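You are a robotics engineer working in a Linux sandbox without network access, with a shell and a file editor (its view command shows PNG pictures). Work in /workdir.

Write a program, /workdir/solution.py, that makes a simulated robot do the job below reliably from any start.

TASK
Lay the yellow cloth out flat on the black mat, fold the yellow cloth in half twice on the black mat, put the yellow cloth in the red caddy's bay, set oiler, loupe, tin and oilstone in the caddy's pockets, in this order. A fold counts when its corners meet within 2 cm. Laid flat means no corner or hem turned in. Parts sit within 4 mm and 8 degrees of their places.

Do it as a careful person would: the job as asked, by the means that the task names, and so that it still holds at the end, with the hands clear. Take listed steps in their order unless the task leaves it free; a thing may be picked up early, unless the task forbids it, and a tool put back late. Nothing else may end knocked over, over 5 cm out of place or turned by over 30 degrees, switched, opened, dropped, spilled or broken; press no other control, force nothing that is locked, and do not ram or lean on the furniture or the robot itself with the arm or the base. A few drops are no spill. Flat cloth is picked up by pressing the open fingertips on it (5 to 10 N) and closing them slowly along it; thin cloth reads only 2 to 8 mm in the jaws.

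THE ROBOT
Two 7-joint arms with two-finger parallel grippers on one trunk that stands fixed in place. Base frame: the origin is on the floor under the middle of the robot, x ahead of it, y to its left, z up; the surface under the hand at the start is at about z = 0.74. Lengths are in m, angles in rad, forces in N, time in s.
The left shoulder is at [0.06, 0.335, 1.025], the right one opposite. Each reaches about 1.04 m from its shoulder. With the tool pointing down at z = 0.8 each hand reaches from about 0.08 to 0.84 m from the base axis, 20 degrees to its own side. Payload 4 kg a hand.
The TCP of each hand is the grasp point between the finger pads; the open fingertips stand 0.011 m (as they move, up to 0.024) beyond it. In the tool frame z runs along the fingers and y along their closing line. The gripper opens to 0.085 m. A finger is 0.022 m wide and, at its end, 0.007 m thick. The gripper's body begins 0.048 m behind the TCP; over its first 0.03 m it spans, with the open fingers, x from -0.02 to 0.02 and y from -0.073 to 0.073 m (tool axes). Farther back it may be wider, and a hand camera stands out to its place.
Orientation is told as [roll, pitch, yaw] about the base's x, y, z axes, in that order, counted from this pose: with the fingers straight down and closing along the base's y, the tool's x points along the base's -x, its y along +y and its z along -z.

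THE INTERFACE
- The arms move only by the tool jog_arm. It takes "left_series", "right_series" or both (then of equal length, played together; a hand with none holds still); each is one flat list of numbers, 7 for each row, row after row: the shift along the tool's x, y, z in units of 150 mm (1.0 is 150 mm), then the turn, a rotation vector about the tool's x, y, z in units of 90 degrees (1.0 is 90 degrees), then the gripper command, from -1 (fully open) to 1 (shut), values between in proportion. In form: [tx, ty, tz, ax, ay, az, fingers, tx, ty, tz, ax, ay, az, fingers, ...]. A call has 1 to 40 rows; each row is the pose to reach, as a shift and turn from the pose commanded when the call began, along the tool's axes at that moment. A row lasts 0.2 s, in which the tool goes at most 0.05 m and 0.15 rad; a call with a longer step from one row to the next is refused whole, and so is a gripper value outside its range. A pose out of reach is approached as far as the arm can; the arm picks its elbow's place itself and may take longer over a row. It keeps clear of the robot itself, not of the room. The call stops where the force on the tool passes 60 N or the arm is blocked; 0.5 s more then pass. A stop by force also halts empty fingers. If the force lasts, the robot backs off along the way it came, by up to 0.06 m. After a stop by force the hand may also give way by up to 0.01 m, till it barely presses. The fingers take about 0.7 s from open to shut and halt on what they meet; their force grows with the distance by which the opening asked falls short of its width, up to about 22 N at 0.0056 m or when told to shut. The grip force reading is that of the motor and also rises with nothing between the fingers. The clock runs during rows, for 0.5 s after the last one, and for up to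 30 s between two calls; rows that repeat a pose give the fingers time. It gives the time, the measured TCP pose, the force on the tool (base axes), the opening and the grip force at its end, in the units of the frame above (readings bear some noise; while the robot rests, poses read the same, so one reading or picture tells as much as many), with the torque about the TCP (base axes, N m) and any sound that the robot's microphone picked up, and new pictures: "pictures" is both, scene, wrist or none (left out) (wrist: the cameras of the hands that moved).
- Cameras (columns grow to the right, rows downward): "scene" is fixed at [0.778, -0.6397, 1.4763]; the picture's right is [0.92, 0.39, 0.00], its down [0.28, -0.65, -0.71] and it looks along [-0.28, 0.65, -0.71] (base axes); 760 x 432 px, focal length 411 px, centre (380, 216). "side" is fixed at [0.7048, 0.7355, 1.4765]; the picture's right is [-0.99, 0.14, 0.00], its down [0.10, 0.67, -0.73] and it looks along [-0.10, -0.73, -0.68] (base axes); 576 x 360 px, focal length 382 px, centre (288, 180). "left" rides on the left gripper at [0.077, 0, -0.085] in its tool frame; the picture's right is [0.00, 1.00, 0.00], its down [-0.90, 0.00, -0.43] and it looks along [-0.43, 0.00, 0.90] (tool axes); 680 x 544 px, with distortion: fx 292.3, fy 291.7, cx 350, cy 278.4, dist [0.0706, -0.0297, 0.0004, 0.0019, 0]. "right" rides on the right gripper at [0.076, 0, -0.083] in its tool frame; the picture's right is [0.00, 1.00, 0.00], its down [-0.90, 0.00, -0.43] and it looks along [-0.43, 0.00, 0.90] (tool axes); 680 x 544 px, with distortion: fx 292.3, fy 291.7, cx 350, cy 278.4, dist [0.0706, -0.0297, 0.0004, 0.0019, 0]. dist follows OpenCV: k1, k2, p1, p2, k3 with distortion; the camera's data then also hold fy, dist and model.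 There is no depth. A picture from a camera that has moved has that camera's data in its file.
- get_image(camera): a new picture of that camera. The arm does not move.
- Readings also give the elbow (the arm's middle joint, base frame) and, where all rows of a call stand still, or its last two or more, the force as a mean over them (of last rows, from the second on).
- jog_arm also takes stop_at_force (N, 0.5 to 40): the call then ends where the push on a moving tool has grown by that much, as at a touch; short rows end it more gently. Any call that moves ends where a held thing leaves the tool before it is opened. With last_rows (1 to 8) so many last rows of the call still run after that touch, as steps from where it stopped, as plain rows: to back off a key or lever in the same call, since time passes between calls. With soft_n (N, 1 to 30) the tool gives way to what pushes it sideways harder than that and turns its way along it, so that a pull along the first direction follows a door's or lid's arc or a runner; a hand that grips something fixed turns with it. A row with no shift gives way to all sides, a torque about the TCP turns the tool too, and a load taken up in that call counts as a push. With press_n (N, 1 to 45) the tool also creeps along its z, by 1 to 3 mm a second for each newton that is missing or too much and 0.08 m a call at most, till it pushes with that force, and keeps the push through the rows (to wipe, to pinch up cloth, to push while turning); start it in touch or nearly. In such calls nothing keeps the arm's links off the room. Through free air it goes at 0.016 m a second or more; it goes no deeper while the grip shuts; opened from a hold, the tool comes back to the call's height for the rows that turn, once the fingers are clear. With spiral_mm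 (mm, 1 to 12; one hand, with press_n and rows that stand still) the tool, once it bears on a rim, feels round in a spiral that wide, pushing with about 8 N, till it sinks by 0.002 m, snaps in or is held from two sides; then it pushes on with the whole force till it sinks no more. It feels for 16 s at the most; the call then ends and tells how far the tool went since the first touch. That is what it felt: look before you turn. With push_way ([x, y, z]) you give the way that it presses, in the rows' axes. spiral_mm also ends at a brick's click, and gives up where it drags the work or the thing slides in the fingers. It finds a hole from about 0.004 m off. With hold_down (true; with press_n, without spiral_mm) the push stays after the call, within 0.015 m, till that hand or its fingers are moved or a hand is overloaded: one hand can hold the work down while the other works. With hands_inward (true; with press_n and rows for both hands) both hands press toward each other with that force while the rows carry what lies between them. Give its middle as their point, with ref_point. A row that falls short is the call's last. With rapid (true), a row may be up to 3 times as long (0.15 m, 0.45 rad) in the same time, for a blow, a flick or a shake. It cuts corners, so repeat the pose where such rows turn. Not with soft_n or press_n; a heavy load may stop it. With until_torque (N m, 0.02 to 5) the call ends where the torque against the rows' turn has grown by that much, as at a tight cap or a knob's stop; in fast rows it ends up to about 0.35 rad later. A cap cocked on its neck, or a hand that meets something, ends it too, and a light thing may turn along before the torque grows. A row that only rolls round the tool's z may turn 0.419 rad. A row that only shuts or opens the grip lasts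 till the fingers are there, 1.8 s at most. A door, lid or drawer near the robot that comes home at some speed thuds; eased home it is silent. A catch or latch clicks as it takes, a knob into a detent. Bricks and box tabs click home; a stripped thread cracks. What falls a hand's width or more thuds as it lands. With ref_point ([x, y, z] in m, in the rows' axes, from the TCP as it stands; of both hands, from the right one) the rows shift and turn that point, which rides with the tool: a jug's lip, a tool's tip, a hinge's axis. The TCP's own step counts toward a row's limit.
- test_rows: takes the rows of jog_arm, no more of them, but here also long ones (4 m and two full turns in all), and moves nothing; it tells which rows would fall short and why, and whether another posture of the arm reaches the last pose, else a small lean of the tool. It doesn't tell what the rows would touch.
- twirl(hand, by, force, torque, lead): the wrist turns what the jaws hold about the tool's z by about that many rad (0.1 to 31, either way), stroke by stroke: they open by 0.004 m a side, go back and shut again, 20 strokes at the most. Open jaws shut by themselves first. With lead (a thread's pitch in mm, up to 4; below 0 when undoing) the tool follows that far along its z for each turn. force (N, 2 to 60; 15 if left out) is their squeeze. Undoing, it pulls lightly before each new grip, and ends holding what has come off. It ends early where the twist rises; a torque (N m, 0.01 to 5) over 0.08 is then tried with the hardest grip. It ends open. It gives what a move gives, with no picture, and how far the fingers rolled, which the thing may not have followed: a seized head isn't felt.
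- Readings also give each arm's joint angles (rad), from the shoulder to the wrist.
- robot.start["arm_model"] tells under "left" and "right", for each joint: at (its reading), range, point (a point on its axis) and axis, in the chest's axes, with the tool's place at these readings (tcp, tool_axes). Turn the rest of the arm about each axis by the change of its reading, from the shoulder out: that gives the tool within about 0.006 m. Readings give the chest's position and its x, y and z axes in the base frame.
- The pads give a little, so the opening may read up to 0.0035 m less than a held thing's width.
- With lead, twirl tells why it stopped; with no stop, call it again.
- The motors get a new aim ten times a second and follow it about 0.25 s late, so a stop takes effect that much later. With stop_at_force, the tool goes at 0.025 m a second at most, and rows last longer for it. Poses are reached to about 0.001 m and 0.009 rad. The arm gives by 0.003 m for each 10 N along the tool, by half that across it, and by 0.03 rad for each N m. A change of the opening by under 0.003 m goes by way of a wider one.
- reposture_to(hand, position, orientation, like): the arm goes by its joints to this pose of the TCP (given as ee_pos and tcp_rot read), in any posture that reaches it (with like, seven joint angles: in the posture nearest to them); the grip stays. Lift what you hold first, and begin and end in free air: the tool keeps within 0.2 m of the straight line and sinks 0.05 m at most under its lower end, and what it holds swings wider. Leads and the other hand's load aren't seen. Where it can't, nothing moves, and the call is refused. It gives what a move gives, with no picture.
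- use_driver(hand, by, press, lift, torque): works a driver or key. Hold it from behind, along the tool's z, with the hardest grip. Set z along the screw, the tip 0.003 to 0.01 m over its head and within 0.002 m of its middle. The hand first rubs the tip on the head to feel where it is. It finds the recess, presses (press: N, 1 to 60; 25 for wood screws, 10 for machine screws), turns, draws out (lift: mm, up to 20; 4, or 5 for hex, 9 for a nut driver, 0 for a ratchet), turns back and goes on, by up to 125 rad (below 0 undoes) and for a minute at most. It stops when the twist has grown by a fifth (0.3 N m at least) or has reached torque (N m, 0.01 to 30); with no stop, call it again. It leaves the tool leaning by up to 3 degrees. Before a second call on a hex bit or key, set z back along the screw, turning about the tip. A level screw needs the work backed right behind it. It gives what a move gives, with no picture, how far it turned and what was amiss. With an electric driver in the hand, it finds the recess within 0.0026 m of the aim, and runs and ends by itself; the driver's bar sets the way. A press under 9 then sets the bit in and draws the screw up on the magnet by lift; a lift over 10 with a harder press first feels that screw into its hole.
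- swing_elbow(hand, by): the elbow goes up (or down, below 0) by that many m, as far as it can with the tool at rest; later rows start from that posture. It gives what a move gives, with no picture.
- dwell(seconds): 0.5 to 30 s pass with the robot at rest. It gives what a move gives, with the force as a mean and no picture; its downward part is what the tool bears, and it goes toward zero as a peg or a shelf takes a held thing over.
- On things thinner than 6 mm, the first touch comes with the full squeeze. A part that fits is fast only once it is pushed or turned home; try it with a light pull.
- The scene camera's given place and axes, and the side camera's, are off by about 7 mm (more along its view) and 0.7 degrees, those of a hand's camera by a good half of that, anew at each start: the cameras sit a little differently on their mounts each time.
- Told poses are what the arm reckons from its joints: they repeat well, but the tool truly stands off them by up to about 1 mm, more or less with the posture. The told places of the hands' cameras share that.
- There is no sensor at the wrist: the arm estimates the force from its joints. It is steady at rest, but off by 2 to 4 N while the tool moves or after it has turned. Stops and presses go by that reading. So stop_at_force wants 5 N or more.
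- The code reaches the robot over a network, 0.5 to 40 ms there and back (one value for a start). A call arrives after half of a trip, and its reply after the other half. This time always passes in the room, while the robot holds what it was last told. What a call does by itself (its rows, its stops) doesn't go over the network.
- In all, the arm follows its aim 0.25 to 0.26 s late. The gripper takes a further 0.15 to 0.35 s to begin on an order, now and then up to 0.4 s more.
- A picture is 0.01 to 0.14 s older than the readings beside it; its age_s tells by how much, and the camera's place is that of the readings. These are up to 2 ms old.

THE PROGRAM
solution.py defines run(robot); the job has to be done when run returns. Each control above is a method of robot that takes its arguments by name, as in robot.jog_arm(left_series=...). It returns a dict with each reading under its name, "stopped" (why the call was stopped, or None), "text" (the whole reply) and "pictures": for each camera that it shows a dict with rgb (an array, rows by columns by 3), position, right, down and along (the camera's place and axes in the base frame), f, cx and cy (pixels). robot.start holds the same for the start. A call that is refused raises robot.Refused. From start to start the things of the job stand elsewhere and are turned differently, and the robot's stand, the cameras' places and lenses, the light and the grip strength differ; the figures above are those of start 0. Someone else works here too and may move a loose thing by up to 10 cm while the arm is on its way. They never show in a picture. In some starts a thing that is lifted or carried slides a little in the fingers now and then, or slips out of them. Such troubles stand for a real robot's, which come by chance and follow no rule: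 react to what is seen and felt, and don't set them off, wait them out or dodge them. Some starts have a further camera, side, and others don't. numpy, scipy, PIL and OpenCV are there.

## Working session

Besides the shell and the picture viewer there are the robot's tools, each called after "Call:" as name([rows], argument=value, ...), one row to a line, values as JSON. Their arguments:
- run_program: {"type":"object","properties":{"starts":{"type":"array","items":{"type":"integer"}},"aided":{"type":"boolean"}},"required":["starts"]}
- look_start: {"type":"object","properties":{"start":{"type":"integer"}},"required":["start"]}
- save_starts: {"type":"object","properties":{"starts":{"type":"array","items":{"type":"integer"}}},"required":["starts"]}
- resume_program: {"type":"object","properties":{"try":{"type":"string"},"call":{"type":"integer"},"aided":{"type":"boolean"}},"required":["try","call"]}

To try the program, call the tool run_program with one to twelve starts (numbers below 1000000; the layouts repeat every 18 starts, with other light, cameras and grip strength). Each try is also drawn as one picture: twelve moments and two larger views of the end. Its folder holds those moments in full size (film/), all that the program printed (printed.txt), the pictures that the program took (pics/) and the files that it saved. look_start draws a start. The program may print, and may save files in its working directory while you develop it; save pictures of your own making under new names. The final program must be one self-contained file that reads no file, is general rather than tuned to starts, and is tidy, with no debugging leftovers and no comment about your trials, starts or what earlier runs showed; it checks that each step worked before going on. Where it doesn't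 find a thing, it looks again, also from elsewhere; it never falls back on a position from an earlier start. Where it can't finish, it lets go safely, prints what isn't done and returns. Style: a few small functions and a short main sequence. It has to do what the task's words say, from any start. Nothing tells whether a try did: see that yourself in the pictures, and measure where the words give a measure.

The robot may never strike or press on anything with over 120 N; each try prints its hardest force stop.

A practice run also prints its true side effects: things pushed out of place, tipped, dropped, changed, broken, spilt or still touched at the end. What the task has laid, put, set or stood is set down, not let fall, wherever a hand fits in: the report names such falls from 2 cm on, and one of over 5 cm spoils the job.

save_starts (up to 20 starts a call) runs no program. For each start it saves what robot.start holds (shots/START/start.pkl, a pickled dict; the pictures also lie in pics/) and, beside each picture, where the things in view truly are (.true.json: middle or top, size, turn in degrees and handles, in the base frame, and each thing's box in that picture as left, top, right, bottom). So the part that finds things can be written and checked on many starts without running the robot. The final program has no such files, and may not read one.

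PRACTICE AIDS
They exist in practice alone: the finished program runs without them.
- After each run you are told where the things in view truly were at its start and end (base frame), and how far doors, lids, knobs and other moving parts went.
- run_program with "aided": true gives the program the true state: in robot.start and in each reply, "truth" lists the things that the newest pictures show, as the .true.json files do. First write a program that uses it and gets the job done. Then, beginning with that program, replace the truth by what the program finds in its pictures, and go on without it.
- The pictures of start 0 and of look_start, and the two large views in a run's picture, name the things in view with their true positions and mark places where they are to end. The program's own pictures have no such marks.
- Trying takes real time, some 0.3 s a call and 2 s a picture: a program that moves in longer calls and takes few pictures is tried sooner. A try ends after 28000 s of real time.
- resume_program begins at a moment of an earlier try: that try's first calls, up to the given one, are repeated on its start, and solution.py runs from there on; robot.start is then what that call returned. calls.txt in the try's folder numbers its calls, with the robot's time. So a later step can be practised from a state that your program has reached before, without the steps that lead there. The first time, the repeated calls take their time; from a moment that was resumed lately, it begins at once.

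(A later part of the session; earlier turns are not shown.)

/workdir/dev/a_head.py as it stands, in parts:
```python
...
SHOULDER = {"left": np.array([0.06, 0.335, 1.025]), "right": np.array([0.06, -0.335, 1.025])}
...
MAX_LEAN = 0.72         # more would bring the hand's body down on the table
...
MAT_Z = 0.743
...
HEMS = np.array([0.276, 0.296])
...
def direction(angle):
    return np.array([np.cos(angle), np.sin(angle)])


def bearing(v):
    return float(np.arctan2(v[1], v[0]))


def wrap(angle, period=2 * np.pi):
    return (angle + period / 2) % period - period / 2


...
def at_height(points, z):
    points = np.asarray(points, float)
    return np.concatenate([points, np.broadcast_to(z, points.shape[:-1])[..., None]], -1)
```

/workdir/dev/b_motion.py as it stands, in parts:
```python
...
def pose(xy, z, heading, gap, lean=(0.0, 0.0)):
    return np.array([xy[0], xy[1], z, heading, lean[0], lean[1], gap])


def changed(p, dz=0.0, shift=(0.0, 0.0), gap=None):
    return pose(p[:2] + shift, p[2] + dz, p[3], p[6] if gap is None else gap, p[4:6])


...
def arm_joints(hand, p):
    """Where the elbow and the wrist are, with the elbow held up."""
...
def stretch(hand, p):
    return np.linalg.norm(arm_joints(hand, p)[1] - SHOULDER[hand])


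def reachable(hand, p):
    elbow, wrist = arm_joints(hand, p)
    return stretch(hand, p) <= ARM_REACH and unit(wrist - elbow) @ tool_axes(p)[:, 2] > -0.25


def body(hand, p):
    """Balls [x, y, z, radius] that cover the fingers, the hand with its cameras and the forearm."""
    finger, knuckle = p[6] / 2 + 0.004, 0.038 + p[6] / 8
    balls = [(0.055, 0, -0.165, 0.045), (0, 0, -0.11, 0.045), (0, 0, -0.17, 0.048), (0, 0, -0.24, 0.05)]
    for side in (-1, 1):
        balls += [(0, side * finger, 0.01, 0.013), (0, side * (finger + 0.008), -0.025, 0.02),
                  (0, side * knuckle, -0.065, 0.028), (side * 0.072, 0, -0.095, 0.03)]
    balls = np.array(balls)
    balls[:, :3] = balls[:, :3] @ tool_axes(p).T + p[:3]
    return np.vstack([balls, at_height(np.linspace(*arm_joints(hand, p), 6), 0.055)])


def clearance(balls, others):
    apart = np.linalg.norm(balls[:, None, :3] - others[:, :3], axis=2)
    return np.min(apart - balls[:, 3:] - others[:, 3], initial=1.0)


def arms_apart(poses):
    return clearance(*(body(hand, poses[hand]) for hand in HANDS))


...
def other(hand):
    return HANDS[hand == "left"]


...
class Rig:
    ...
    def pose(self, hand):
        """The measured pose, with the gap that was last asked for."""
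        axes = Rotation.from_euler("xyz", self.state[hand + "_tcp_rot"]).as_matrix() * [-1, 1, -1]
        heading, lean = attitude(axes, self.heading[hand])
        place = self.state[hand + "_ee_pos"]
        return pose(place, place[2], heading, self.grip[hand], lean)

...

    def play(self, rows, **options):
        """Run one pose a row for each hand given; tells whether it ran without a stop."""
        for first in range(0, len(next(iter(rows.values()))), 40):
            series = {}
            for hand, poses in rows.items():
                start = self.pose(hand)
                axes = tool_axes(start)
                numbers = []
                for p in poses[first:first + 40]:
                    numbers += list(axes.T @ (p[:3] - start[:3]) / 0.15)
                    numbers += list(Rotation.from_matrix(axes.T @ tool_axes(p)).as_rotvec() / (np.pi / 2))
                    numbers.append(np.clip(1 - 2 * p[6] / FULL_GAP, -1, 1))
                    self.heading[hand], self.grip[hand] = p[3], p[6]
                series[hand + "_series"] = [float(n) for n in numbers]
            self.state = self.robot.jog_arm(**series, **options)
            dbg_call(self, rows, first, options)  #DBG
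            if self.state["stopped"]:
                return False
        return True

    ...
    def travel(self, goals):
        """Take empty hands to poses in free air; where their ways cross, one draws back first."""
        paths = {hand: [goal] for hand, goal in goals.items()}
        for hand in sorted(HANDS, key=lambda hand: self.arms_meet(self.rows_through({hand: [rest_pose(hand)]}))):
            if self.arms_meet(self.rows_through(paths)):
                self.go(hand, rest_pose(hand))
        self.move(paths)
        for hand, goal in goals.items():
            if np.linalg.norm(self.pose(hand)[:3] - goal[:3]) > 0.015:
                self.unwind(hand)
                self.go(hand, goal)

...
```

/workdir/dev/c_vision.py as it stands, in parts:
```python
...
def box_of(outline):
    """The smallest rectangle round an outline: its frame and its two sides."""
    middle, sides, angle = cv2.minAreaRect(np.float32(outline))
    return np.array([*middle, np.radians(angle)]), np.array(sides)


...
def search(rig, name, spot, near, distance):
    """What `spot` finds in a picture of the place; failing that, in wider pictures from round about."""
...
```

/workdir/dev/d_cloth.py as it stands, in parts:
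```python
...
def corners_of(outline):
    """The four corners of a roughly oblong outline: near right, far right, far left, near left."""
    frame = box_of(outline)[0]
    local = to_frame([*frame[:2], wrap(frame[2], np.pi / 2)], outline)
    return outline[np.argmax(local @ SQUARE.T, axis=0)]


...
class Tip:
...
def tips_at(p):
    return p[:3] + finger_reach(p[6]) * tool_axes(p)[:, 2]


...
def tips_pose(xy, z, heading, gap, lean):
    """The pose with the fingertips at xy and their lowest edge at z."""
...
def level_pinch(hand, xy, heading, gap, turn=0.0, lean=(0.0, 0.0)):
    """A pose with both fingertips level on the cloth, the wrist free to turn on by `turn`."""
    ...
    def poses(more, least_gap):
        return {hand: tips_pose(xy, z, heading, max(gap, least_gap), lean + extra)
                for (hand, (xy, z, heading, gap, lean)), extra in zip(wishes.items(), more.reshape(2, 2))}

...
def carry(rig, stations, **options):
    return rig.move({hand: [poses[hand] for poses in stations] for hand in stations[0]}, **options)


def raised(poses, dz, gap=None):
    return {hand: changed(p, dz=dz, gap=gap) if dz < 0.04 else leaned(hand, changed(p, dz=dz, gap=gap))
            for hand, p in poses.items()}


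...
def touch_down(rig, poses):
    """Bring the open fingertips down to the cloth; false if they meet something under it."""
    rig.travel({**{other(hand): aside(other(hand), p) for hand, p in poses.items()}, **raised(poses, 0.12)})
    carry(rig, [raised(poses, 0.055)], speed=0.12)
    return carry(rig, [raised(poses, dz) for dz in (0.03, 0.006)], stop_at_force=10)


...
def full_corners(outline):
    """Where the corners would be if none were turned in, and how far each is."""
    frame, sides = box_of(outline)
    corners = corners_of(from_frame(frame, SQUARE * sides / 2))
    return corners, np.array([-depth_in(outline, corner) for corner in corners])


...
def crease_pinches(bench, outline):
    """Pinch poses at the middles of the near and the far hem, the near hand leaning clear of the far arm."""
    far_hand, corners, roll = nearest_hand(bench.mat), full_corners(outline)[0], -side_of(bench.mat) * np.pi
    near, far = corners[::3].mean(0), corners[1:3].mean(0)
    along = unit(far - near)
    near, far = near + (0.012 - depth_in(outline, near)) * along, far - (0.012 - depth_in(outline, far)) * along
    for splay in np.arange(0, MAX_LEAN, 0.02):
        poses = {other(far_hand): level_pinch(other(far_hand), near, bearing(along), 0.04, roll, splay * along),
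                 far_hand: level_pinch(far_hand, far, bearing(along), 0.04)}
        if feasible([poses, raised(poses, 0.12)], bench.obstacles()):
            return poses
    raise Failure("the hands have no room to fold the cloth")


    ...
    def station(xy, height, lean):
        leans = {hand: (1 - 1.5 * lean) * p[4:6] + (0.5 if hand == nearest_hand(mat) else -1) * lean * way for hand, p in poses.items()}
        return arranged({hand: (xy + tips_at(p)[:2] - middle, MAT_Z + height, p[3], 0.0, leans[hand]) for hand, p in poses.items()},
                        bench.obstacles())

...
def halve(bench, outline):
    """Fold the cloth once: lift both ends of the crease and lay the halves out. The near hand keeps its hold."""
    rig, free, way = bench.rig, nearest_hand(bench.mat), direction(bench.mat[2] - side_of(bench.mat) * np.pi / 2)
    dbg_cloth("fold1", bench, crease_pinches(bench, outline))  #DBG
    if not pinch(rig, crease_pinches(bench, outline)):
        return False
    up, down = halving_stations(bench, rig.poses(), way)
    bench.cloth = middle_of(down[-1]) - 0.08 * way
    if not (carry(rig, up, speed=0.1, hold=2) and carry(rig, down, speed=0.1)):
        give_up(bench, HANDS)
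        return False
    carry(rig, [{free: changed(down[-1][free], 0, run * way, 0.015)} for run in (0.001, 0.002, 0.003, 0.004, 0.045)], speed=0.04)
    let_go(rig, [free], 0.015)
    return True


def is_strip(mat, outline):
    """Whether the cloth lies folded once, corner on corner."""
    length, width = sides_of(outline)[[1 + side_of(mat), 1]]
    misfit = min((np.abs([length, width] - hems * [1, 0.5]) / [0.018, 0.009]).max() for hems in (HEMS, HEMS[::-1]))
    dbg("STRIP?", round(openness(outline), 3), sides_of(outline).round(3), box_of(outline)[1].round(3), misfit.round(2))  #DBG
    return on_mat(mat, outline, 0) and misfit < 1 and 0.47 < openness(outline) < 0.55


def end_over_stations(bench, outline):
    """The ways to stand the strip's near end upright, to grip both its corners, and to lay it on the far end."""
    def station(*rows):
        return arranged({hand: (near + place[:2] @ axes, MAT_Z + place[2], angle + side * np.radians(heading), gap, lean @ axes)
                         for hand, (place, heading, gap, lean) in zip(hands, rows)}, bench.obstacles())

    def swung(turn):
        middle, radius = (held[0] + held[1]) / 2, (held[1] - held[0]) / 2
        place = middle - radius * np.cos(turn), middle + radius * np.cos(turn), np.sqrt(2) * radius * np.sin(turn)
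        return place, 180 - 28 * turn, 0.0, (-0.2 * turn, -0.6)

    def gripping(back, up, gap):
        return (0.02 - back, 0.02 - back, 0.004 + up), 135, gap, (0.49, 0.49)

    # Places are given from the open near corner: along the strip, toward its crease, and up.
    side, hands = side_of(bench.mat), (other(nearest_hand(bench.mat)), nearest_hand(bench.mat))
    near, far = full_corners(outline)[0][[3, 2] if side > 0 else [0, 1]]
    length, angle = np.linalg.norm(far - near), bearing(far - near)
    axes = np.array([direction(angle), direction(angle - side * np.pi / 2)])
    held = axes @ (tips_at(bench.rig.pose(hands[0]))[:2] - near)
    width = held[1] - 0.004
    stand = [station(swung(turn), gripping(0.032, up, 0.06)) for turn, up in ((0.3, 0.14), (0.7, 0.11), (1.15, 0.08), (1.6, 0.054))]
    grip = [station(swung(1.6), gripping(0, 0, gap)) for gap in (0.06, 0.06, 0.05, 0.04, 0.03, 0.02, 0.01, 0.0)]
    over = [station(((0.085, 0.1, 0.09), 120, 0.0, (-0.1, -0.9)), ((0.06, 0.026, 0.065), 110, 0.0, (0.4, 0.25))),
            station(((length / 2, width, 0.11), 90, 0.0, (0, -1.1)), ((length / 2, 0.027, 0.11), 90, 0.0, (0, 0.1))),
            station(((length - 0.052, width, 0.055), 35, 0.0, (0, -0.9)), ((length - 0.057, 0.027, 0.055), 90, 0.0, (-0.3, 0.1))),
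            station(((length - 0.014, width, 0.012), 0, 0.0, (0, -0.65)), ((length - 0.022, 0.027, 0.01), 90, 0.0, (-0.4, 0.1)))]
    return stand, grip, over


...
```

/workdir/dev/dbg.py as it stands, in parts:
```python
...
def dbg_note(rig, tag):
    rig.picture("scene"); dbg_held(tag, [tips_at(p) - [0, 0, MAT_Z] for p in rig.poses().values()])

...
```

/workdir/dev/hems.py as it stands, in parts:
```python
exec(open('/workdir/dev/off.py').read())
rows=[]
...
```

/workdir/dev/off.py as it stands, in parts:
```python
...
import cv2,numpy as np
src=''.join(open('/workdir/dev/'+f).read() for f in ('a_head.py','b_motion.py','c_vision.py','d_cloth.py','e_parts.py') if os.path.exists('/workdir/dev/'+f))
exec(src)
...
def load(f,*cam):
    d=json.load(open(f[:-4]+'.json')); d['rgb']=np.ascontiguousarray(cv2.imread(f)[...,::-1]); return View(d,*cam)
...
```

```bash
cd /workdir; cat > dev/fk.py <<'E'
import pickle,numpy as np
from scipy.spatial.transform import Rotation as R
M=pickle.load(open('/workdir/shots/12/start.pkl','rb'))['arm_model']
def fk(h,q):
    m=M[h]; P=np.array(m['point']+[m['tcp']]); A=np.array(m['axis'])
    for i in range(7):
        r=R.from_rotvec(A[i]*(q[i]-m['at'][i])); P[i+1:]=r.apply(P[i+1:]-P[i])+P[i]; A[i:]=r.apply(A[i:])
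    return P+[0,0,1.025]
E
cat > /tmp/a.py <<'E'
exec(open('/workdir/dev/off.py').read()); exec(open('/workdir/dev/fk.py').read())
for ql,qr in (([1.045, 1.093, -0.387, 0.735, 0.93, 1.229, 1.515],[-0.094, 1.138, -0.447, 0.541, 0.408, 1.443, -0.12]),([1.279, 1.066, 0.4, 0.747, 0.141, 1.101, 1.726],[-0.096, 1.108, -0.452, 0.545, 0.414, 1.456, -0.122])):
    L,Rr=fk('left',ql),fk('right',qr); print(np.hstack([L,Rr]).round(3)[[3,5,7]])
    a=np.vstack([np.linspace(L[i],L[i+1],30) for i in range(1,7)]); b=np.vstack([np.linspace(Rr[i],Rr[i+1],30) for i in range(1,7)])
    D=np.linalg.norm(a[:,None]-b,axis=2); i,j=np.unravel_index(D.argmin(),D.shape); print(D.min(),a[i],b[j])
def up(h,p,o):
    U=np.linspace(SHOULDER[h],arm_joints(h,p)[0],40); B=body(other(h),o)
    return clearance(at_height(U,0.0),B).round(3), arm_joints(h,p)[0].round(3), arm_joints(other(h),o)[1].round(3)
print(up('left',np.array([0.817, 0.223, 0.889, 0.026, 0.234, -0.003,.04]),np.array([0.536, 0.217, 0.887, 3.17, 0.621, 0.013,.04])))
print(up('left',np.array([0.818, 0.223, 0.773, 0.024, 0.185, 0.002,.04]),np.array([0.537, 0.217, 0.774, 3.167, 0.618, 0.018,.04])))
print(up('right',np.array([0.77, -0.323, 0.878, 0.011, 0.066, 0.005,.04]),np.array([0.493, -0.295, 0.896, -2.986, 0.57, -0.024,.04])))
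for lean in (0,.2,.3,.4,.5,.6):
  for nl in (.2,.3,.4,.5,.6):
    ps={'right':tips_pose([.77,-.326],MAT_Z,0,.04,np.array([lean,0])),'left':tips_pose([.505,-.326],MAT_Z,-np.pi,.04,np.array([nl,0]))}
    o=[]
    for dz in (0,.05,.12):
        q={h:changed(p,dz) for h,p in ps.items()}; o+=[up('right',q['right'],q['left'])[0],arms_apart(q).round(3)]
    print(lean,nl,np.array(o),stretch('left',ps['left']).round(3))
E
python3 /tmp/a.py
```

```text
[[ 0.252  0.011  1.221  0.439 -0.372  1.204]
 [ 0.326 -0.288  1.156  0.749 -0.325  1.187]
 [ 0.494 -0.295  0.896  0.769 -0.323  0.878]]
0.07652164685312848 [ 0.32951448 -0.28819638  1.15154862] [ 0.32746898 -0.36468692  1.15078948]
[[ 0.172 -0.022  1.226  0.433 -0.372  1.215]
 [ 0.332 -0.286  1.163  0.744 -0.325  1.207]
 [ 0.491 -0.292  0.898  0.768 -0.325  0.898]]
0.07961625920112553 [ 0.3316139  -0.28568401  1.16333608] [ 0.32995452 -0.3652742   1.16215439]
(np.float64(0.024), array([0.436, 0.274, 1.205]), array([0.356, 0.213, 1.139]))
(np.float64(0.06), array([0.458, 0.271, 1.146]), array([0.357, 0.212, 1.027]))
(np.float64(-0.012), array([ 0.437, -0.329,  1.213]), array([ 0.326, -0.288,  1.157]))
0 0.2 [ 0.008 -0.033 -0.023 -0.065 -0.021 -0.075] 0.763
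0 0.3 [ 0.006 -0.012 -0.026 -0.04  -0.017 -0.054] 0.747
0 0.4 [ 0.007  0.017 -0.027 -0.009 -0.017 -0.028] 0.733
0 0.5 [ 0.011  0.048 -0.024  0.024 -0.02  -0.004] 0.72
0 0.6 [ 0.019  0.08  -0.017  0.056 -0.026  0.022] 0.709
0.2 0.2 [ 0.085  0.021  0.065 -0.002  0.033 -0.041] 0.763
0.2 0.3 [ 0.075  0.042  0.053  0.018  0.02  -0.022] 0.747
0.2 0.4 [ 0.07   0.068  0.046  0.04   0.01  -0.008] 0.733
0.2 0.5 [0.062 0.093 0.041 0.063 0.003 0.015] 0.72
0.2 0.6 [0.059 0.121 0.04  0.091 0.    0.043] 0.709
0.3 0.2 [ 0.105  0.02   0.09   0.002  0.066 -0.026] 0.763
0.3 0.3 [ 0.095  0.047  0.077  0.025  0.05  -0.013] 0.747
0.3 0.4 [0.085 0.073 0.067 0.048 0.037 0.01 ] 0.733
0.3 0.5 [0.075 0.1   0.059 0.076 0.028 0.033] 0.72
0.3 0.6 [0.071 0.116 0.052 0.105 0.022 0.057] 0.709
0.4 0.2 [ 0.118  0.014  0.107 -0.004  0.09  -0.033] 0.763
0.4 0.3 [ 0.108  0.039  0.094  0.02   0.073 -0.009] 0.747
0.4 0.4 [0.096 0.067 0.082 0.049 0.058 0.013] 0.733
0.4 0.5 [0.084 0.097 0.069 0.077 0.047 0.038] 0.72
0.4 0.6 [0.079 0.111 0.062 0.106 0.039 0.067] 0.709
0.5 0.2 [ 0.126 -0.003  0.118 -0.015  0.107 -0.037] 0.763
0.5 0.3 [ 0.115  0.028  0.104  0.011  0.089 -0.018] 0.747
0.5 0.4 [0.102 0.057 0.092 0.038 0.074 0.008] 0.733
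0.5 0.5 [0.09  0.082 0.077 0.068 0.061 0.038] 0.72
0.5 0.6 [0.084 0.093 0.069 0.093 0.051 0.065] 0.709
0.6 0.2 [ 0.13  -0.022  0.123 -0.035  0.117 -0.055] 0.763
0.6 0.3 [ 0.118  0.008  0.109 -0.004  0.1   -0.027] 0.747
0.6 0.4 [ 0.105  0.041  0.098  0.027  0.084 -0.003] 0.733
0.6 0.5 [0.092 0.056 0.081 0.056 0.07  0.026] 0.72
0.6 0.6 [0.086 0.067 0.072 0.067 0.059 0.057] 0.709
```

```bash
cd /workdir; cat > /tmp/a.py <<'E'
exec(open('/workdir/dev/off.py').read())
for s in (0,1,2,3,5,6,8,9,10):
    d=f'runs/100_start{s}'; L=open(d+'/log.txt').read().split('\n'); P=[pickle.load(open(f,'rb')) for f in sorted(glob.glob(d+'/d*.pkl'))]
    for i,p in enumerate(P):
        if p['tag']=='strip':
            k=next(j for j,l in enumerate(L) if l.startswith('CLOTH strip') and l.endswith(f"#{p['call']}"))
            q=next(re.search(r'\| r (\[.*?\])',l) for l in L[k::-1] if '| r ' in l); t=tips_at(np.r_[eval(q[1]),0])
            o=p['outline']; near,far=full_corners(o)[0][[3,2]]; a=bearing(far-near); ax=np.array([direction(a),direction(a-np.pi/2)]); f=lambda x:np.round(1000*(np.array(x)[...,:2]-near)@ax.T).astype(int).tolist()
            o2=P[i+1]['outline']; 
            tp=[o2[np.argmax(o2@direction(wrap(box_of(o2)[0][2],np.pi/2)+np.radians(g)))] for g in (12,78)]
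            print(s,'len',f(far)[0],'held',f(t),'corners',f(corners_of(o)),'true',f(p['truth']['own_corners']),'| packet',f(corners_of(o2)),f(P[i+1]['truth']['own_corners']),'step',round(1000*np.linalg.norm(tp[0]-tp[1])))
E
python3 /tmp/a.py
```

```text
0 len 287 held [30, 140] corners [[6, 141], [286, 149], [278, 1], [3, 11]] true [[3, 16], [264, 19], [278, 1], [5, 11]] | packet [[156, 156], [295, 154], [291, 6], [154, 5]] [[285, 7], [264, 20], [278, 2], [290, 10]] step 20
1 len 287 held [28, 139] corners [[5, 140], [285, 154], [284, 2], [3, 10]] true [[4, 10], [282, 10], [285, 3], [7, 7]] | packet [[150, 157], [290, 154], [280, 1], [148, 4]] [[279, 12], [278, 6], [280, 1], [281, 12]] step 11
2 len 289 held [30, 137] corners [[6, 142], [287, 153], [282, 3], [6, 5]] true [[281, 3], [6, 6], [2, 16], [279, 12]] | packet [[160, 156], [298, 145], [288, 1], [153, 4]] [[277, 0], [289, 8], [285, 5], [277, 9]] step 23
3 len 310 held [34, 128] corners [[9, 137], [308, 144], [305, 4], [9, 11]] true [[1, 22], [8, 9], [304, 2], [298, 5]] | packet [[175, 145], [325, 138], [308, 5], [169, 1]] [[307, 5], [308, 7], [300, 0], [297, 5]] step 16
5 len 308 held [30, 132] corners [[4, 133], [306, 143], [301, 7], [2, 10]] true [[5, 11], [7, 10], [304, 7], [292, 14]] | packet [[171, 146], [326, 138], [322, 22], [167, 3]] [[321, 25], [298, 8], [301, 8], [295, 11]] step 34
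6 len 306 held [31, 136] corners [[3, 141], [304, 155], [300, 2], [8, 15]] true [[299, 0], [303, 32], [8, 31], [15, 14]] | packet [[171, 153], [325, 152], [324, 20], [169, 4]] [[297, 0], [302, 32], [306, 19], [325, 21]] step 39
6 len 289 held [29, 137] corners [[5, 139], [286, 154], [282, 4], [3, 17]] true [[280, 2], [13, 11], [3, 16], [279, 7]] | packet [[158, 158], [297, 154], [288, 8], [155, 6]] [[274, 2], [286, 10], [284, 11], [273, 7]] step 22
8 len 284 held [26, 137] corners [[2, 141], [283, 153], [281, 3], [2, 7]] true [[3, 6], [278, 13], [279, 3], [5, 6]] | packet [[148, 156], [287, 146], [274, 1], [145, 2]] [[267, 1], [278, 10], [275, 1], [284, 10]] step 21
9 len 308 held [29, 129] corners [[1, 137], [306, 144], [302, 5], [5, 10]] true [[4, 14], [8, 7], [299, 5], [300, 11]] | packet [[171, 146], [322, 143], [319, 13], [166, 4]] [[294, 9], [318, 13], [296, 2], [297, 7]] step 36
10 len 307 held [28, 131] corners [[0, 139], [305, 143], [303, 5], [3, 8]] true [[2, 17], [4, 8], [295, 8], [291, 26]] | packet [[163, 146], [315, 146], [297, 1], [164, 5]] [[303, 15], [301, 12], [296, 5], [287, 24]] step 19
```

```bash
cd /workdir; cat > dev/movedp.py <<'E'
import glob,re,sys,numpy as np
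for d in sorted(glob.glob(f'/workdir/runs/{sys.argv[1]}_start*')):
    try: L=open(d+'/log.txt').read()
    except: continue
    pos={};out=[]
    for m in re.finditer(r'^(SEEN|PART) (\w+) #(\d+) (\[.*?\]) err (\[.*?\]|None) (\S+ ?\S*)',L,re.M):
        p=np.array(eval(m[4]))[:2]
        if m[2] in pos and 0.012<np.linalg.norm(p-pos[m[2]][0])<0.125: out.append(f"{m[2]} #{pos[m[2]][1]}-{m[3]} {np.round((p-pos[m[2]][0])*1000)} {m[6]}")
        pos[m[2]]=p,m[3]
    if pos: print(d.split('/')[-1],L.count('\nPART'),out)
E
python3 dev/movedp.py '*' | awk '$2>0 || NF>3' | cut -c1-250
```

```text
048_start19 12 ['oilstone #90-101 [117.  -1.] [0.744, 0.769]']
048_start21 8 ['loupe #44-55 [122. -15.] [0.744, 0.784]']
048_start23 8 ['oiler #28-39 [95. 21.] [0.744, 0.862]', 'oilstone #76-87 [-49.  92.] [0.744, 0.769]']
048_start25 12 ['oilstone #90-101 [75. 24.] [0.744, 0.769]']
048_start27 9 []
048_start28 7 ['loupe #44-55 [ 89. -53.] [0.744, 0.784]']
048_start29 8 ['loupe #44-55 [113. -39.] [0.744, 0.784]', 'oilstone #76-87 [ 94. -49.] [0.744, 0.769]']
048_start30 4 []
048_start31 9 ['oiler #28-43 [ 6. 36.] [0.74, 0.858]', 'oiler #43-54 [109.  40.] [0.744, 0.862]']
048_start32 8 []
048_start34 8 []
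048_start35 13 []
064_start0 0 ['oilstone #23-39 [-20. -12.] [0.74, 0.765]']
100_start0 8 []
100_start1 8 ['oilstone #310-321 [117.  -1.] [0.744, 0.769]']
100_start10 11 ['oilstone #23-39 [ 42. -54.] [0.74, 0.765]', 'loupe #223-235 [ 85. -56.] [0.744, 0.784]', 'oilstone #283-295 [ 74. -40.] [0.744, 0.769]']
100_start2 11 ['tin #156-167 [ 93. -60.] [0.744, 0.776]']
100_start3 8 ['loupe #142-154 [119. -18.] [0.744, 0.784]']
100_start5 8 ['oiler #137-148 [94. 21.] [0.744, 0.862]', 'oilstone #185-197 [-50.  91.] [0.744, 0.769]']
100_start6 8 []
100_start8 9 ['loupe #142-153 [95. 40.] [0.744, 0.784]', 'tin #158-173 [ 14. -26.] [0.74, 0.772]']
100_start9 8 []
```

```bash
cd /workdir; grep -A48 "^DONE tin" runs/100_start2/log.txt | cut -c1-200 | tail -42
```

```text
  #170 t=371.4 real=789  | r [0.353, -0.186, 0.908, -0.523, -0.005, -0.001] gap=0.0388 F=[-1.4, -0.2, 0.5] | l [0.45, 0.136, 1.0, -0.477, 0.004, -0.002] gap=0.0852 F=[1.2, 0.0, -0.3]
  #171 t=372.5 real=791  | r [0.352, -0.186, 0.849, -0.526, 0.001, 0.002] gap=0.0388 F=[-0.9, 0.4, 0.7]
PART oilstone #172 [0.4181, -0.2238, 1.132] err [1.1, 1.2] [0.74, 0.765] 0 over 0.1 share 1.0
  #173 t=374.4 real=794  | r [0.419, -0.224, 0.819, -0.442, -0.003, 0.003] gap=0.0388 F=[-0.6, 0.5, 0.9]
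  #174 t=376.5 real=796 {'stop_at_force': 7} | r [0.417, -0.224, 0.778, -0.433, -0.0, -0.005] gap=0.0388 F=[0.8, 0.7, 0.6]
  #175 t=377.7 real=797  | r [0.418, -0.224, 0.779, -0.442, 0.009, -0.002] gap=0.0248 F=[-0.1, -0.1, -0.1]
  #176 t=384.6 real=807  | r [0.6, -0.361, 0.809, 1.564, -0.009, 0.005] gap=0.0248 F=[1.2, -1.9, -1.7]
POCKET oilstone [-0.4  0.5 10.8] -0.8 0.96
  #178 t=386.0 real=810  | r [0.6, -0.285, 0.809, 1.573, 0.002, 0.0] gap=0.0248 F=[1.4, -2.2, -1.0]
  #179 t=388.1 real=813 {'stop_at_force': 6} | r [0.6, -0.285, 0.796, 1.573, 0.002, 0.002] gap=0.0248 F=[0.8, 0.3, -1.0] stopped in row 8 (right hand): the force on the tool changed by as much as was 
  #180 t=406.0 real=851 {'press_n': 8, 'spiral_mm': 5, 'push_way': [-0.001999998666650459, -0.001999994666654459, 0.9999960000053334]} | r [0.597, -0.293, 0.784, 1.55, 0.018, 0.007] gap=0.0248 F=[5.1,
  #181 t=408.0 real=854  | r [0.597, -0.293, 0.784, 1.55, 0.017, 0.005] gap=0.03 F=[0.1, 0.1, -0.6]
  #182 t=409.9 real=855  | r [0.594, -0.298, 0.908, 1.541, 0.009, 0.003] gap=0.03 F=[-0.5, 0.4, -1.0]
  #183 t=412.8 real=857  | r [0.524, -0.292, 0.9, 0.096, -0.002, -0.0] gap=0.0852 F=[-2.3, 1.9, -1.7] | l [0.45, 0.075, 1.0, -0.589, -0.0, -0.0] gap=0.0852 F=[1.3, 1.5, -0.6]
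PART oilstone #184 [0.5984, -0.2927, -0.0195] err [0.4, 1.3] [0.744, 0.769] 0 over 0.5 share 1.0
  #185 t=414.5 real=860  | r [0.634, -0.213, 1.077, 0.208, -0.002, -0.0] gap=0.0852 F=[-2.3, 2.2, -1.1] | l [0.449, 0.152, 1.0, -0.435, 0.003, -0.003] gap=0.0852 F=[-1.3, 0.2, -0.5]
CADDY [ 0.7014 -0.2167  6.2557] [np.float64(0.34), np.float64(0.42), np.float64(0.36), np.float64(0.56)]
  #187 t=417.4 real=863  | r [0.387, -0.234, 1.019, 0.304, -0.001, 0.002] gap=0.0852 F=[-1.8, 1.8, -0.8] | l [0.45, 0.136, 0.999, -0.472, -0.003, 0.004] gap=0.0852 F=[0.1, 2.8, 0.1]
  #189 t=422.1 real=867  | r [0.58, -0.222, 0.909, -1.397, 0.003, 0.001] gap=0.0392 F=[-0.1, 0.5, -0.6] | l [0.45, 0.064, 1.0, -0.613, 0.001, 0.001] gap=0.0852 F=[-0.1, 1.4, -0.1]
  #190 t=423.4 real=868  | r [0.58, -0.221, 0.848, -1.397, -0.003, -0.001] gap=0.0392 F=[0.3, 1.1, -0.3]
PART oilstone #191 [0.5988, -0.2935, -0.0185] err [0.8, 0.5] [0.744, 0.769] 0 over 1.0 share 1.0
  #192 t=425.3 real=871  | r [0.599, -0.294, 0.819, -1.592, -0.002, 0.0] gap=0.0392 F=[1.5, 0.4, 0.8]
  #193 t=427.7 real=873 {'stop_at_force': 7} | r [0.598, -0.292, 0.783, -1.591, -0.0, -0.0] gap=0.0392 F=[-1.4, -0.7, -1.3] stopped in row 1 (right hand): the force on the tool changed by as much as w
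  #194 t=428.4 real=874  | r [0.598, -0.293, 0.783, -1.591, -0.002, 0.0] gap=0.0392 F=[-2.1, 0.3, -0.5]
  #195 t=430.5 real=876  | r [0.598, -0.292, 0.912, -1.592, 0.005, 0.002] gap=0.0392 F=[-0.7, -0.4, -2.2]
  #196 t=433.9 real=879  | r [0.559, -0.299, 1.018, 0.074, -0.002, -0.003] gap=0.0852 F=[-1.9, 1.8, -2.1] | l [0.45, 0.064, 1.0, -0.613, 0.001, 0.001] gap=0.0852 F=[0.7, 1.3, 0.1]
  #198 t=437.5 real=883  | r [0.599, -0.367, 0.908, 1.573, 0.004, 0.002] gap=0.0392 F=[-1.0, -0.5, 0.1] | l [0.45, 0.067, 1.0, -0.596, 0.001, 0.002] gap=0.0852 F=[0.5, -0.9, 1.3]
  #199 t=438.6 real=884  | r [0.599, -0.369, 0.848, 1.571, -0.002, 0.0] gap=0.0392 F=[-1.0, -0.8, -1.1]
PART oilstone #200 [0.5978, -0.2931, -0.0187] err [-0.2, 0.9] [0.744, 0.769] 0 over 1.0 share 1.0
  #201 t=440.5 real=887  | r [0.598, -0.293, 0.818, 1.554, -0.002, 0.0] gap=0.0392 F=[-0.7, -0.6, -1.0]
  #202 t=442.6 real=889 {'stop_at_force': 7} | r [0.598, -0.293, 0.781, 1.554, -0.0, 0.0] gap=0.0392 F=[-2.5, 1.1, 3.5]
  #203 t=444.1 real=891  | r [0.598, -0.293, 0.782, 1.555, 0.002, -0.0] gap=0.0252 F=[-2.0, 1.6, 8.1]
  #204 t=448.1 real=896  | r [0.596, -0.368, 0.806, 1.538, 0.002, -0.0] gap=0.0252 F=[-1.3, 1.4, -0.5]
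POCKET oilstone [-1.1 -1.6  8.1] -1.1 0.92
  #206 t=449.5 real=898  | r [0.598, -0.294, 0.805, 1.545, -0.0, -0.003] gap=0.0252 F=[-0.6, -0.1, -1.2]
  #207 t=451.8 real=901 {'stop_at_force': 6} | r [0.599, -0.292, 0.782, 1.547, -0.0, 0.0] gap=0.0248 F=[0.2, 0.7, 0.0]
  #208 t=453.2 real=903  | r [0.599, -0.292, 0.782, 1.547, -0.0, 0.0] gap=0.03 F=[-0.2, 0.4, 0.3]
  #209 t=455.9 real=905  | r [0.599, -0.293, 0.911, 1.545, -0.0, 0.0] gap=0.03 F=[-0.1, 1.5, -0.1]
  #210 t=458.8 real=908  | r [0.523, -0.298, 0.9, 0.077, -0.002, 0.003] gap=0.0852 F=[-1.7, 2.1, 0.1] | l [0.45, 0.066, 1.0, -0.604, -0.001, 0.003] gap=0.0852 F=[1.4, 2.0, -0.1]
PART oilstone #211 [0.5992, -0.2919, -0.0333] err [1.2, 1.1] [0.744, 0.769] 0 over 0.6 share 1.0
DONE oils
  #212 t=461.1 real=911  | l [0.459, 0.369, 1.049, 0.0, 0.0, -0.005] gap=0.0852 F=[-1.0, 1.8, -1.5] | r [0.46, -0.368, 1.051, 0.002, -0.0, 0.002] gap=0.0852 F=[-2.4, 2.7, -0.1]
```

```bash
cd /workdir; grep -E "^SEEN" runs/100_start10/log.txt | cut -c1-200; grep -A32 "^DONE oile" runs/100_start10/log.txt | cut -c1-330 | grep -vE "\| l " ; grep -E "^(CADDY|POCKET)" runs/100_start2/log.txt | cut -c1-80; grep "#180 " runs/100_start2/log.txt | cut -c150-
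```

```text
SEEN oiler #23 [0.5172, -0.4201, 0.0] err [-0.8, 1.9] [0.74, 0.858] 0 over 0 share 0.84
SEEN loupe #23 [0.5612, -0.2081, 0.0] err [1.2, -1.1] [0.74, 0.78] 0 over 0 share 0.91
SEEN tin #23 [0.4472, -0.1361, 0.0] err [0.2, 0.9] [0.74, 0.772] 0 over 0 share 0.98
SEEN oilstone #23 [0.5292, -0.2941, 0.5236] err [0.2, 0.9] [0.74, 0.765] 0 over 0 share 0.97
SEEN oiler #39 [0.5172, -0.4201, 0.0] err [-0.8, 1.9] [0.74, 0.858] 0 over 0 share 0.84
SEEN loupe #39 [0.5612, -0.2081, 0.0] err [1.2, -1.1] [0.74, 0.78] 0 over 0 share 0.89
SEEN tin #39 [0.4452, -0.1361, 0.0] err [-1.8, 0.9] [0.74, 0.772] 0 over 0 share 0.99
SEEN oilstone #39 [0.5712, -0.3481, 0.5236] err [-0.8, 2.9] [0.74, 0.765] 0 over 0 share 0.98
DONE oile
  #222 t=566.2 real=1353  | r [0.522, -0.215, 0.857, 0.257, 0.384, 0.103] gap=0.0472 F=[-1.5, 0.1, -0.3]
PART loupe #223 [0.5589, -0.2059, -0.0] err [-1.1, 1.1] [0.74, 0.78] 0 over -0.1 share 1.0
  #224 t=567.6 real=1356  | r [0.557, -0.207, 0.826, 0.248, 0.385, 0.1] gap=0.0468 F=[-0.3, 1.4, 1.1]
  #225 t=569.7 real=1358 {'stop_at_force': 7} | r [0.556, -0.208, 0.786, 0.258, 0.393, 0.1] gap=0.0472 F=[-0.4, -1.4, 0.0]
  #226 t=571.1 real=1359  | r [0.556, -0.206, 0.787, 0.25, 0.388, 0.099] gap=0.0324 F=[-0.1, -2.2, 2.8]
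  #227 t=575.4 real=1364  | r [0.649, -0.296, 0.817, 1.568, -0.001, 0.4] gap=0.0324 F=[0.0, -1.0, -3.3]
POCKET loupe [-1.  -1.2  0. ] -0.2 0.98
  #229 t=576.4 real=1366  | r [0.648, -0.264, 0.818, 1.576, -0.004, 0.396] gap=0.0324 F=[-1.8, -0.1, -0.1]
  #230 t=578.7 real=1368 {'stop_at_force': 6} | r [0.648, -0.263, 0.803, 1.568, 0.003, 0.405] gap=0.0324 F=[1.7, -1.0, -0.4] stopped in row 9 (right hand): the force on the tool changed by as much as was asked; the commanded pose now lies on the row's line, as far along as the tool got
  #231 t=596.8 real=1393 {'press_n': 8, 'spiral_mm': 5, 'push_way': [-0.39401876037078015, -0.0018382035688618843, 0.9191005589615933]} | r [0.646, -0.26, 0.791, 1.616, -0.022, 0.395] gap=0.0324 F=[-2.8, -11.0, 8.6] the right tool went since the first touch: [-0.003, 0.0041, -0.0002]
  #232 t=599.1 real=1396  | r [0.645, -0.26, 0.791, 1.616, -0.023, 0.397] gap=0.038 F=[1.8, -2.5, -0.8]
  #233 t=601.0 real=1397  | r [0.647, -0.266, 0.916, 1.616, -0.018, 0.398] gap=0.038 F=[1.9, -1.4, -1.4]
PART loupe #235 [0.6442, -0.2622, -0.0] err [-0.8, 1.8] [0.744, 0.784] 0 over -0.1 share 1.0
CADDY [ 0.7456 -0.3105  6.2898] [np.float64(0.36), np.float64(0.44), np.float64(0.35), np.float64(0.7)]
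  #241 t=611.0 real=1408  | r [0.617, -0.289, 0.856, 0.721, 0.301, 0.268] gap=0.0472 F=[1.8, -1.6, -2.0]
PART loupe #242 [0.6433, -0.2629, 0.0] err [-1.7, 1.1] [0.744, 0.784] 0 over 0.3 share 0.98
  #243 t=612.5 real=1410  | r [0.642, -0.266, 0.829, 0.724, 0.3, 0.264] gap=0.0476 F=[0.4, -2.4, 5.3]
  #244 t=613.5 real=1411 {'stop_at_force': 7} | r [0.642, -0.266, 0.829, 0.724, 0.303, 0.266] gap=0.0476 F=[-0.4, -2.0, -0.2] stopped in row 1 (right hand): the force on the tool changed by as much as was asked; the commanded pose now lies on the row's line, as far along as the tool got
  #245 t=614.2 real=1411  | r [0.641, -0.265, 0.829, 0.724, 0.302, 0.263] gap=0.0472 F=[0.2, -2.0, -0.8]
  #246 t=616.2 real=1413  | r [0.634, -0.273, 0.959, 0.724, 0.304, 0.262] gap=0.0472 F=[0.7, 0.3, 0.6]
  #250 t=621.4 real=1419  | r [0.618, -0.292, 0.856, 0.876, 0.253, 0.307] gap=0.0476 F=[-0.8, 1.1, 0.8]
PART loupe #251 [0.6433, -0.2632, 0.0] err [-1.7, 0.8] [0.744, 0.784] 0 over 0.4 share 0.96
  #252 t=622.9 real=1422  | r [0.642, -0.266, 0.827, 0.876, 0.253, 0.307] gap=0.0472 F=[0.8, -1.2, -1.0]
  #253 t=625.0 real=1424 {'stop_at_force': 7} | r [0.641, -0.266, 0.786, 0.869, 0.265, 0.304] gap=0.0472 F=[-1.4, 2.6, 1.4]
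CADDY [ 0.7011 -0.2082  6.2836] [np.float64(0.46), np.float64(0.35), np.float64(
CADDY [ 0.7011 -0.2086  6.2807] [np.float64(0.4), np.float64(0.39), np.float64(0
CADDY [ 7.015e-01 -2.083e-01 -5.000e-04] [np.float64(0.98), np.float64(0.36), np
POCKET oiler [-0.8  1.2  0. ] -1.1 0.96
POCKET loupe [-1.3 -0.8 -0. ] -0.3 0.96
POCKET tin [ 0.8  0.1 -0. ] -0.9 0.96
POCKET oilstone [-0.4  0.5 10.8] -0.8 0.96
CADDY [ 0.7014 -0.2167  6.2557] [np.float64(0.34), np.float64(0.42), np.float64(
POCKET oilstone [-1.1 -1.6  8.1] -1.1 0.92
.293, 0.784, 1.55, 0.018, 0.007] gap=0.0248 F=[5.1, 5.5, 5.3] the right tool went since the first touch: [-0.0021, -0.0076, 0.0001]
```

```bash
cd /workdir; cat dev/ed.py; cat > /tmp/p.py <<'E'
def sub(f,a,b):
    f='/workdir/dev/'+f; s=open(f).read(); assert s.count(a)==1,(f,a,s.count(a)); open(f,'w').write(s.replace(a,b))
E
cat > /tmp/a.py <<'E'
exec(open('/tmp/p.py').read())
sub('b_motion.py','the hand with its cameras and the forearm."""','the hand with its cameras and the arm."""')
sub('b_motion.py','''    return np.vstack([balls, at_height(np.linspace(*arm_joints(hand, p), 6), 0.055)])''',
'''    elbow, wrist = arm_joints(hand, p)
    return np.vstack([balls, at_height(np.linspace(elbow, wrist, 6), 0.055), at_height(np.linspace(SHOULDER[hand], elbow, 10), 0.025)])''')
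sub('d_cloth.py','''false if they meet something under it."""''','''false if they meet something or do not get there."""''')
sub('d_cloth.py','''    return carry(rig, [raised(poses, dz) for dz in (0.03, 0.006)], stop_at_force=10)''',
'''    free = carry(rig, [raised(poses, dz) for dz in (0.03, 0.006)], stop_at_force=10)
    return free and all(rig.is_at(hand, p) for hand, p in poses.items())''')
sub('b_motion.py','''    def play(self''','''    def is_at(self, hand, p):
        return np.linalg.norm(self.pose(hand)[:3] - p[:3]) < 0.015

    def play(self''')
sub('b_motion.py','''if np.linalg.norm(self.pose(hand)[:3] - goal[:3]) > 0.015:''','''if not self.is_at(hand, goal):''')
sub('d_cloth.py','''    for splay in np.arange(0, MAX_LEAN, 0.02):''','''    for splay, bend in sorted(itertools.product(np.arange(0, MAX_LEAN, 0.04), np.arange(0, 0.55, 0.1)), key=sum):''')
sub('d_cloth.py','''level_pinch(far_hand, far, bearing(along), 0.04)}''','''level_pinch(far_hand, far, bearing(along), 0.04, 0.0, bend * along)}''')
sub('d_cloth.py','''    if not (carry(rig, up, speed=0.1, hold=2) and carry(rig, down, speed=0.1)):
        give_up''','''    if not (carry(rig, up, speed=0.1, hold=2) and not dbg_note(rig, "up") and carry(rig, down, speed=0.1)):
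        give_up''')
sub('d_cloth.py','''((length / 2, 0.027, 0.11), 90, 0.0, (0, 0.1))),
            station(((length - 0.052, width, 0.055), 35, 0.0, (0, -0.9)), ((length - 0.057, 0.027, 0.055), 90, 0.0, (-0.3, 0.1))),
            station(((length - 0.014, width, 0.012), 0, 0.0, (0, -0.65)), ((length - 0.022, 0.027, 0.01), 90, 0.0, (-0.4, 0.1)))]''',
'''((length / 2, 0.025, 0.11), 90, 0.0, (0, 0.1))),
            station(((length - 0.07, width, 0.04), 30, 0.0, (0, -0.8)), ((length - 0.07, 0.024, 0.03), 90, 0.0, (-0.3, 0.1))),
            station(((length - 0.028, width, 0.012), 0, 0.0, (0, -0.65)), ((length - 0.027, 0.023, 0.01), 90, 0.0, (-0.4, 0.1)))]''')
sub('d_cloth.py','''    misfit = min((np.abs([length, width] - hems * [1, 0.5]) / [0.018, 0.009]).max() for hems in (HEMS, HEMS[::-1]))''',
'''    misfit = min((np.abs([length, width] - (hems + 0.003) * [1, 0.5]) / [0.012, 0.008]).max() for hems in (HEMS, HEMS[::-1]))''')
E
python3 /tmp/a.py; cat > /tmp/a.py <<'E'
exec(open('/workdir/dev/off.py').read())
for f in sorted(glob.glob('runs/099_start*/d*.pkl')+glob.glob('runs/100_start*/d*.pkl')):
    p=pickle.load(open(f,'rb'))
    if p['tag'] in('stow','end'):
        o=p['outline']; a=box_of(o)[0][2]; K=np.array(p['truth']['own_corners']); r=[]
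        for g in (15,20,25,30):
            r.append([round(1000*np.linalg.norm(np.subtract(*[o[np.argmax(o@direction(wrap(a,np.pi/2)+np.radians(q+x)))] for x in (g,90-g)]))) for q in (0,90,180,270)])
        print(f[5:-4],p['tag'],round(1000*np.linalg.norm((K[:,None]-K)[...,:2],axis=2).max()),r,np.sort(box_of(o)[1]).round(3))
E
python3 /tmp/a.py
```

```text
def sub(f,a,b,n=1):
    s=open('/workdir/dev/'+f).read(); assert a in s,(f,a); open('/workdir/dev/'+f,'w').write(s.replace(a,b) if n==0 else s.replace(a,b,n))
def between(f,a,b,new):
    s=open('/workdir/dev/'+f).read(); i=s.index(a); j=s.index(b,i+1) if b else len(s); open('/workdir/dev/'+f,'w').write(s[:i]+new+s[j:])
099_start7/d03 stow 12 [[19, 11, 9, 8], [17, 8, 6, 6], [13, 6, 6, 4], [13, 2, 2, 4]] [0.147 0.16 ]
099_start7/d06 end 10 [[2, 13, 10, 6], [2, 12, 8, 4], [2, 12, 8, 2], [0, 12, 6, 2]] [0.142 0.154]
100_start0/d06 stow 27 [[17, 10, 4, 6], [6, 8, 2, 6], [6, 6, 2, 4], [4, 6, 2, 4]] [0.147 0.156]
100_start0/d09 end 21 [[6, 10, 8, 6], [4, 8, 6, 6], [2, 6, 6, 4], [2, 6, 6, 4]] [0.142 0.152]
100_start1/d21 stow 11 [[11, 10, 8, 6], [4, 8, 6, 6], [4, 8, 4, 4], [4, 2, 4, 4]] [0.147 0.158]
100_start1/d24 end 9 [[2, 8, 6, 4], [2, 8, 6, 4], [2, 8, 6, 4], [2, 2, 4, 0]] [0.141 0.152]
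100_start10/d15 stow 21 [[19, 4, 6, 6], [19, 4, 6, 6], [18, 4, 6, 6], [18, 4, 4, 2]] [0.148 0.158]
100_start10/d18 end 23 [[4, 11, 19, 4], [4, 6, 18, 2], [2, 4, 18, 2], [0, 4, 18, 0]] [0.143 0.152]
100_start2/d08 stow 14 [[11, 7, 9, 8], [4, 4, 8, 6], [4, 4, 6, 4], [4, 2, 4, 2]] [0.146 0.157]
100_start2/d11 end 7 [[4, 8, 6, 9], [2, 6, 6, 4], [2, 4, 6, 4], [2, 4, 2, 0]] [0.142 0.151]
100_start3/d08 stow 11 [[16, 13, 6, 6], [14, 13, 6, 4], [14, 8, 6, 4], [4, 6, 4, 2]] [0.148 0.158]
100_start3/d11 end 5 [[4, 9, 14, 5], [2, 8, 12, 2], [2, 6, 10, 2], [2, 6, 8, 2]] [0.141 0.154]
100_start5/d10 stow 30 [[32, 7, 10, 6], [30, 4, 8, 6], [30, 4, 8, 6], [28, 2, 6, 4]] [0.147 0.162]
100_start5/d13 end 22 [[6, 23, 4, 4], [4, 23, 4, 2], [4, 23, 4, 2], [2, 23, 2, 0]] [0.141 0.156]
100_start6/d13 end 35 [[39, 8, 11, 6], [37, 6, 8, 6], [36, 6, 4, 6], [36, 4, 4, 4]] [0.158 0.163]
100_start6/d22 stow 14 [[22, 13, 10, 7], [21, 10, 10, 4], [6, 8, 6, 4], [4, 6, 6, 4]] [0.149 0.157]
100_start6/d25 end 5 [[4, 6, 10, 6], [4, 4, 10, 4], [2, 4, 8, 4], [2, 0, 8, 2]] [0.141 0.15 ]
100_start8/d08 stow 19 [[19, 7, 8, 13], [17, 6, 4, 10], [17, 4, 4, 4], [17, 2, 2, 4]] [0.146 0.157]
100_start8/d11 end 13 [[2, 15, 6, 6], [2, 14, 4, 4], [2, 14, 4, 2], [2, 12, 4, 0]] [0.144 0.154]
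100_start9/d08 stow 25 [[31, 9, 8, 8], [31, 6, 8, 6], [29, 6, 6, 6], [4, 4, 2, 4]] [0.148 0.158]
100_start9/d11 end 10 [[4, 14, 11, 4], [4, 14, 10, 4], [4, 12, 8, 2], [2, 12, 8, 2]] [0.144 0.153]
```

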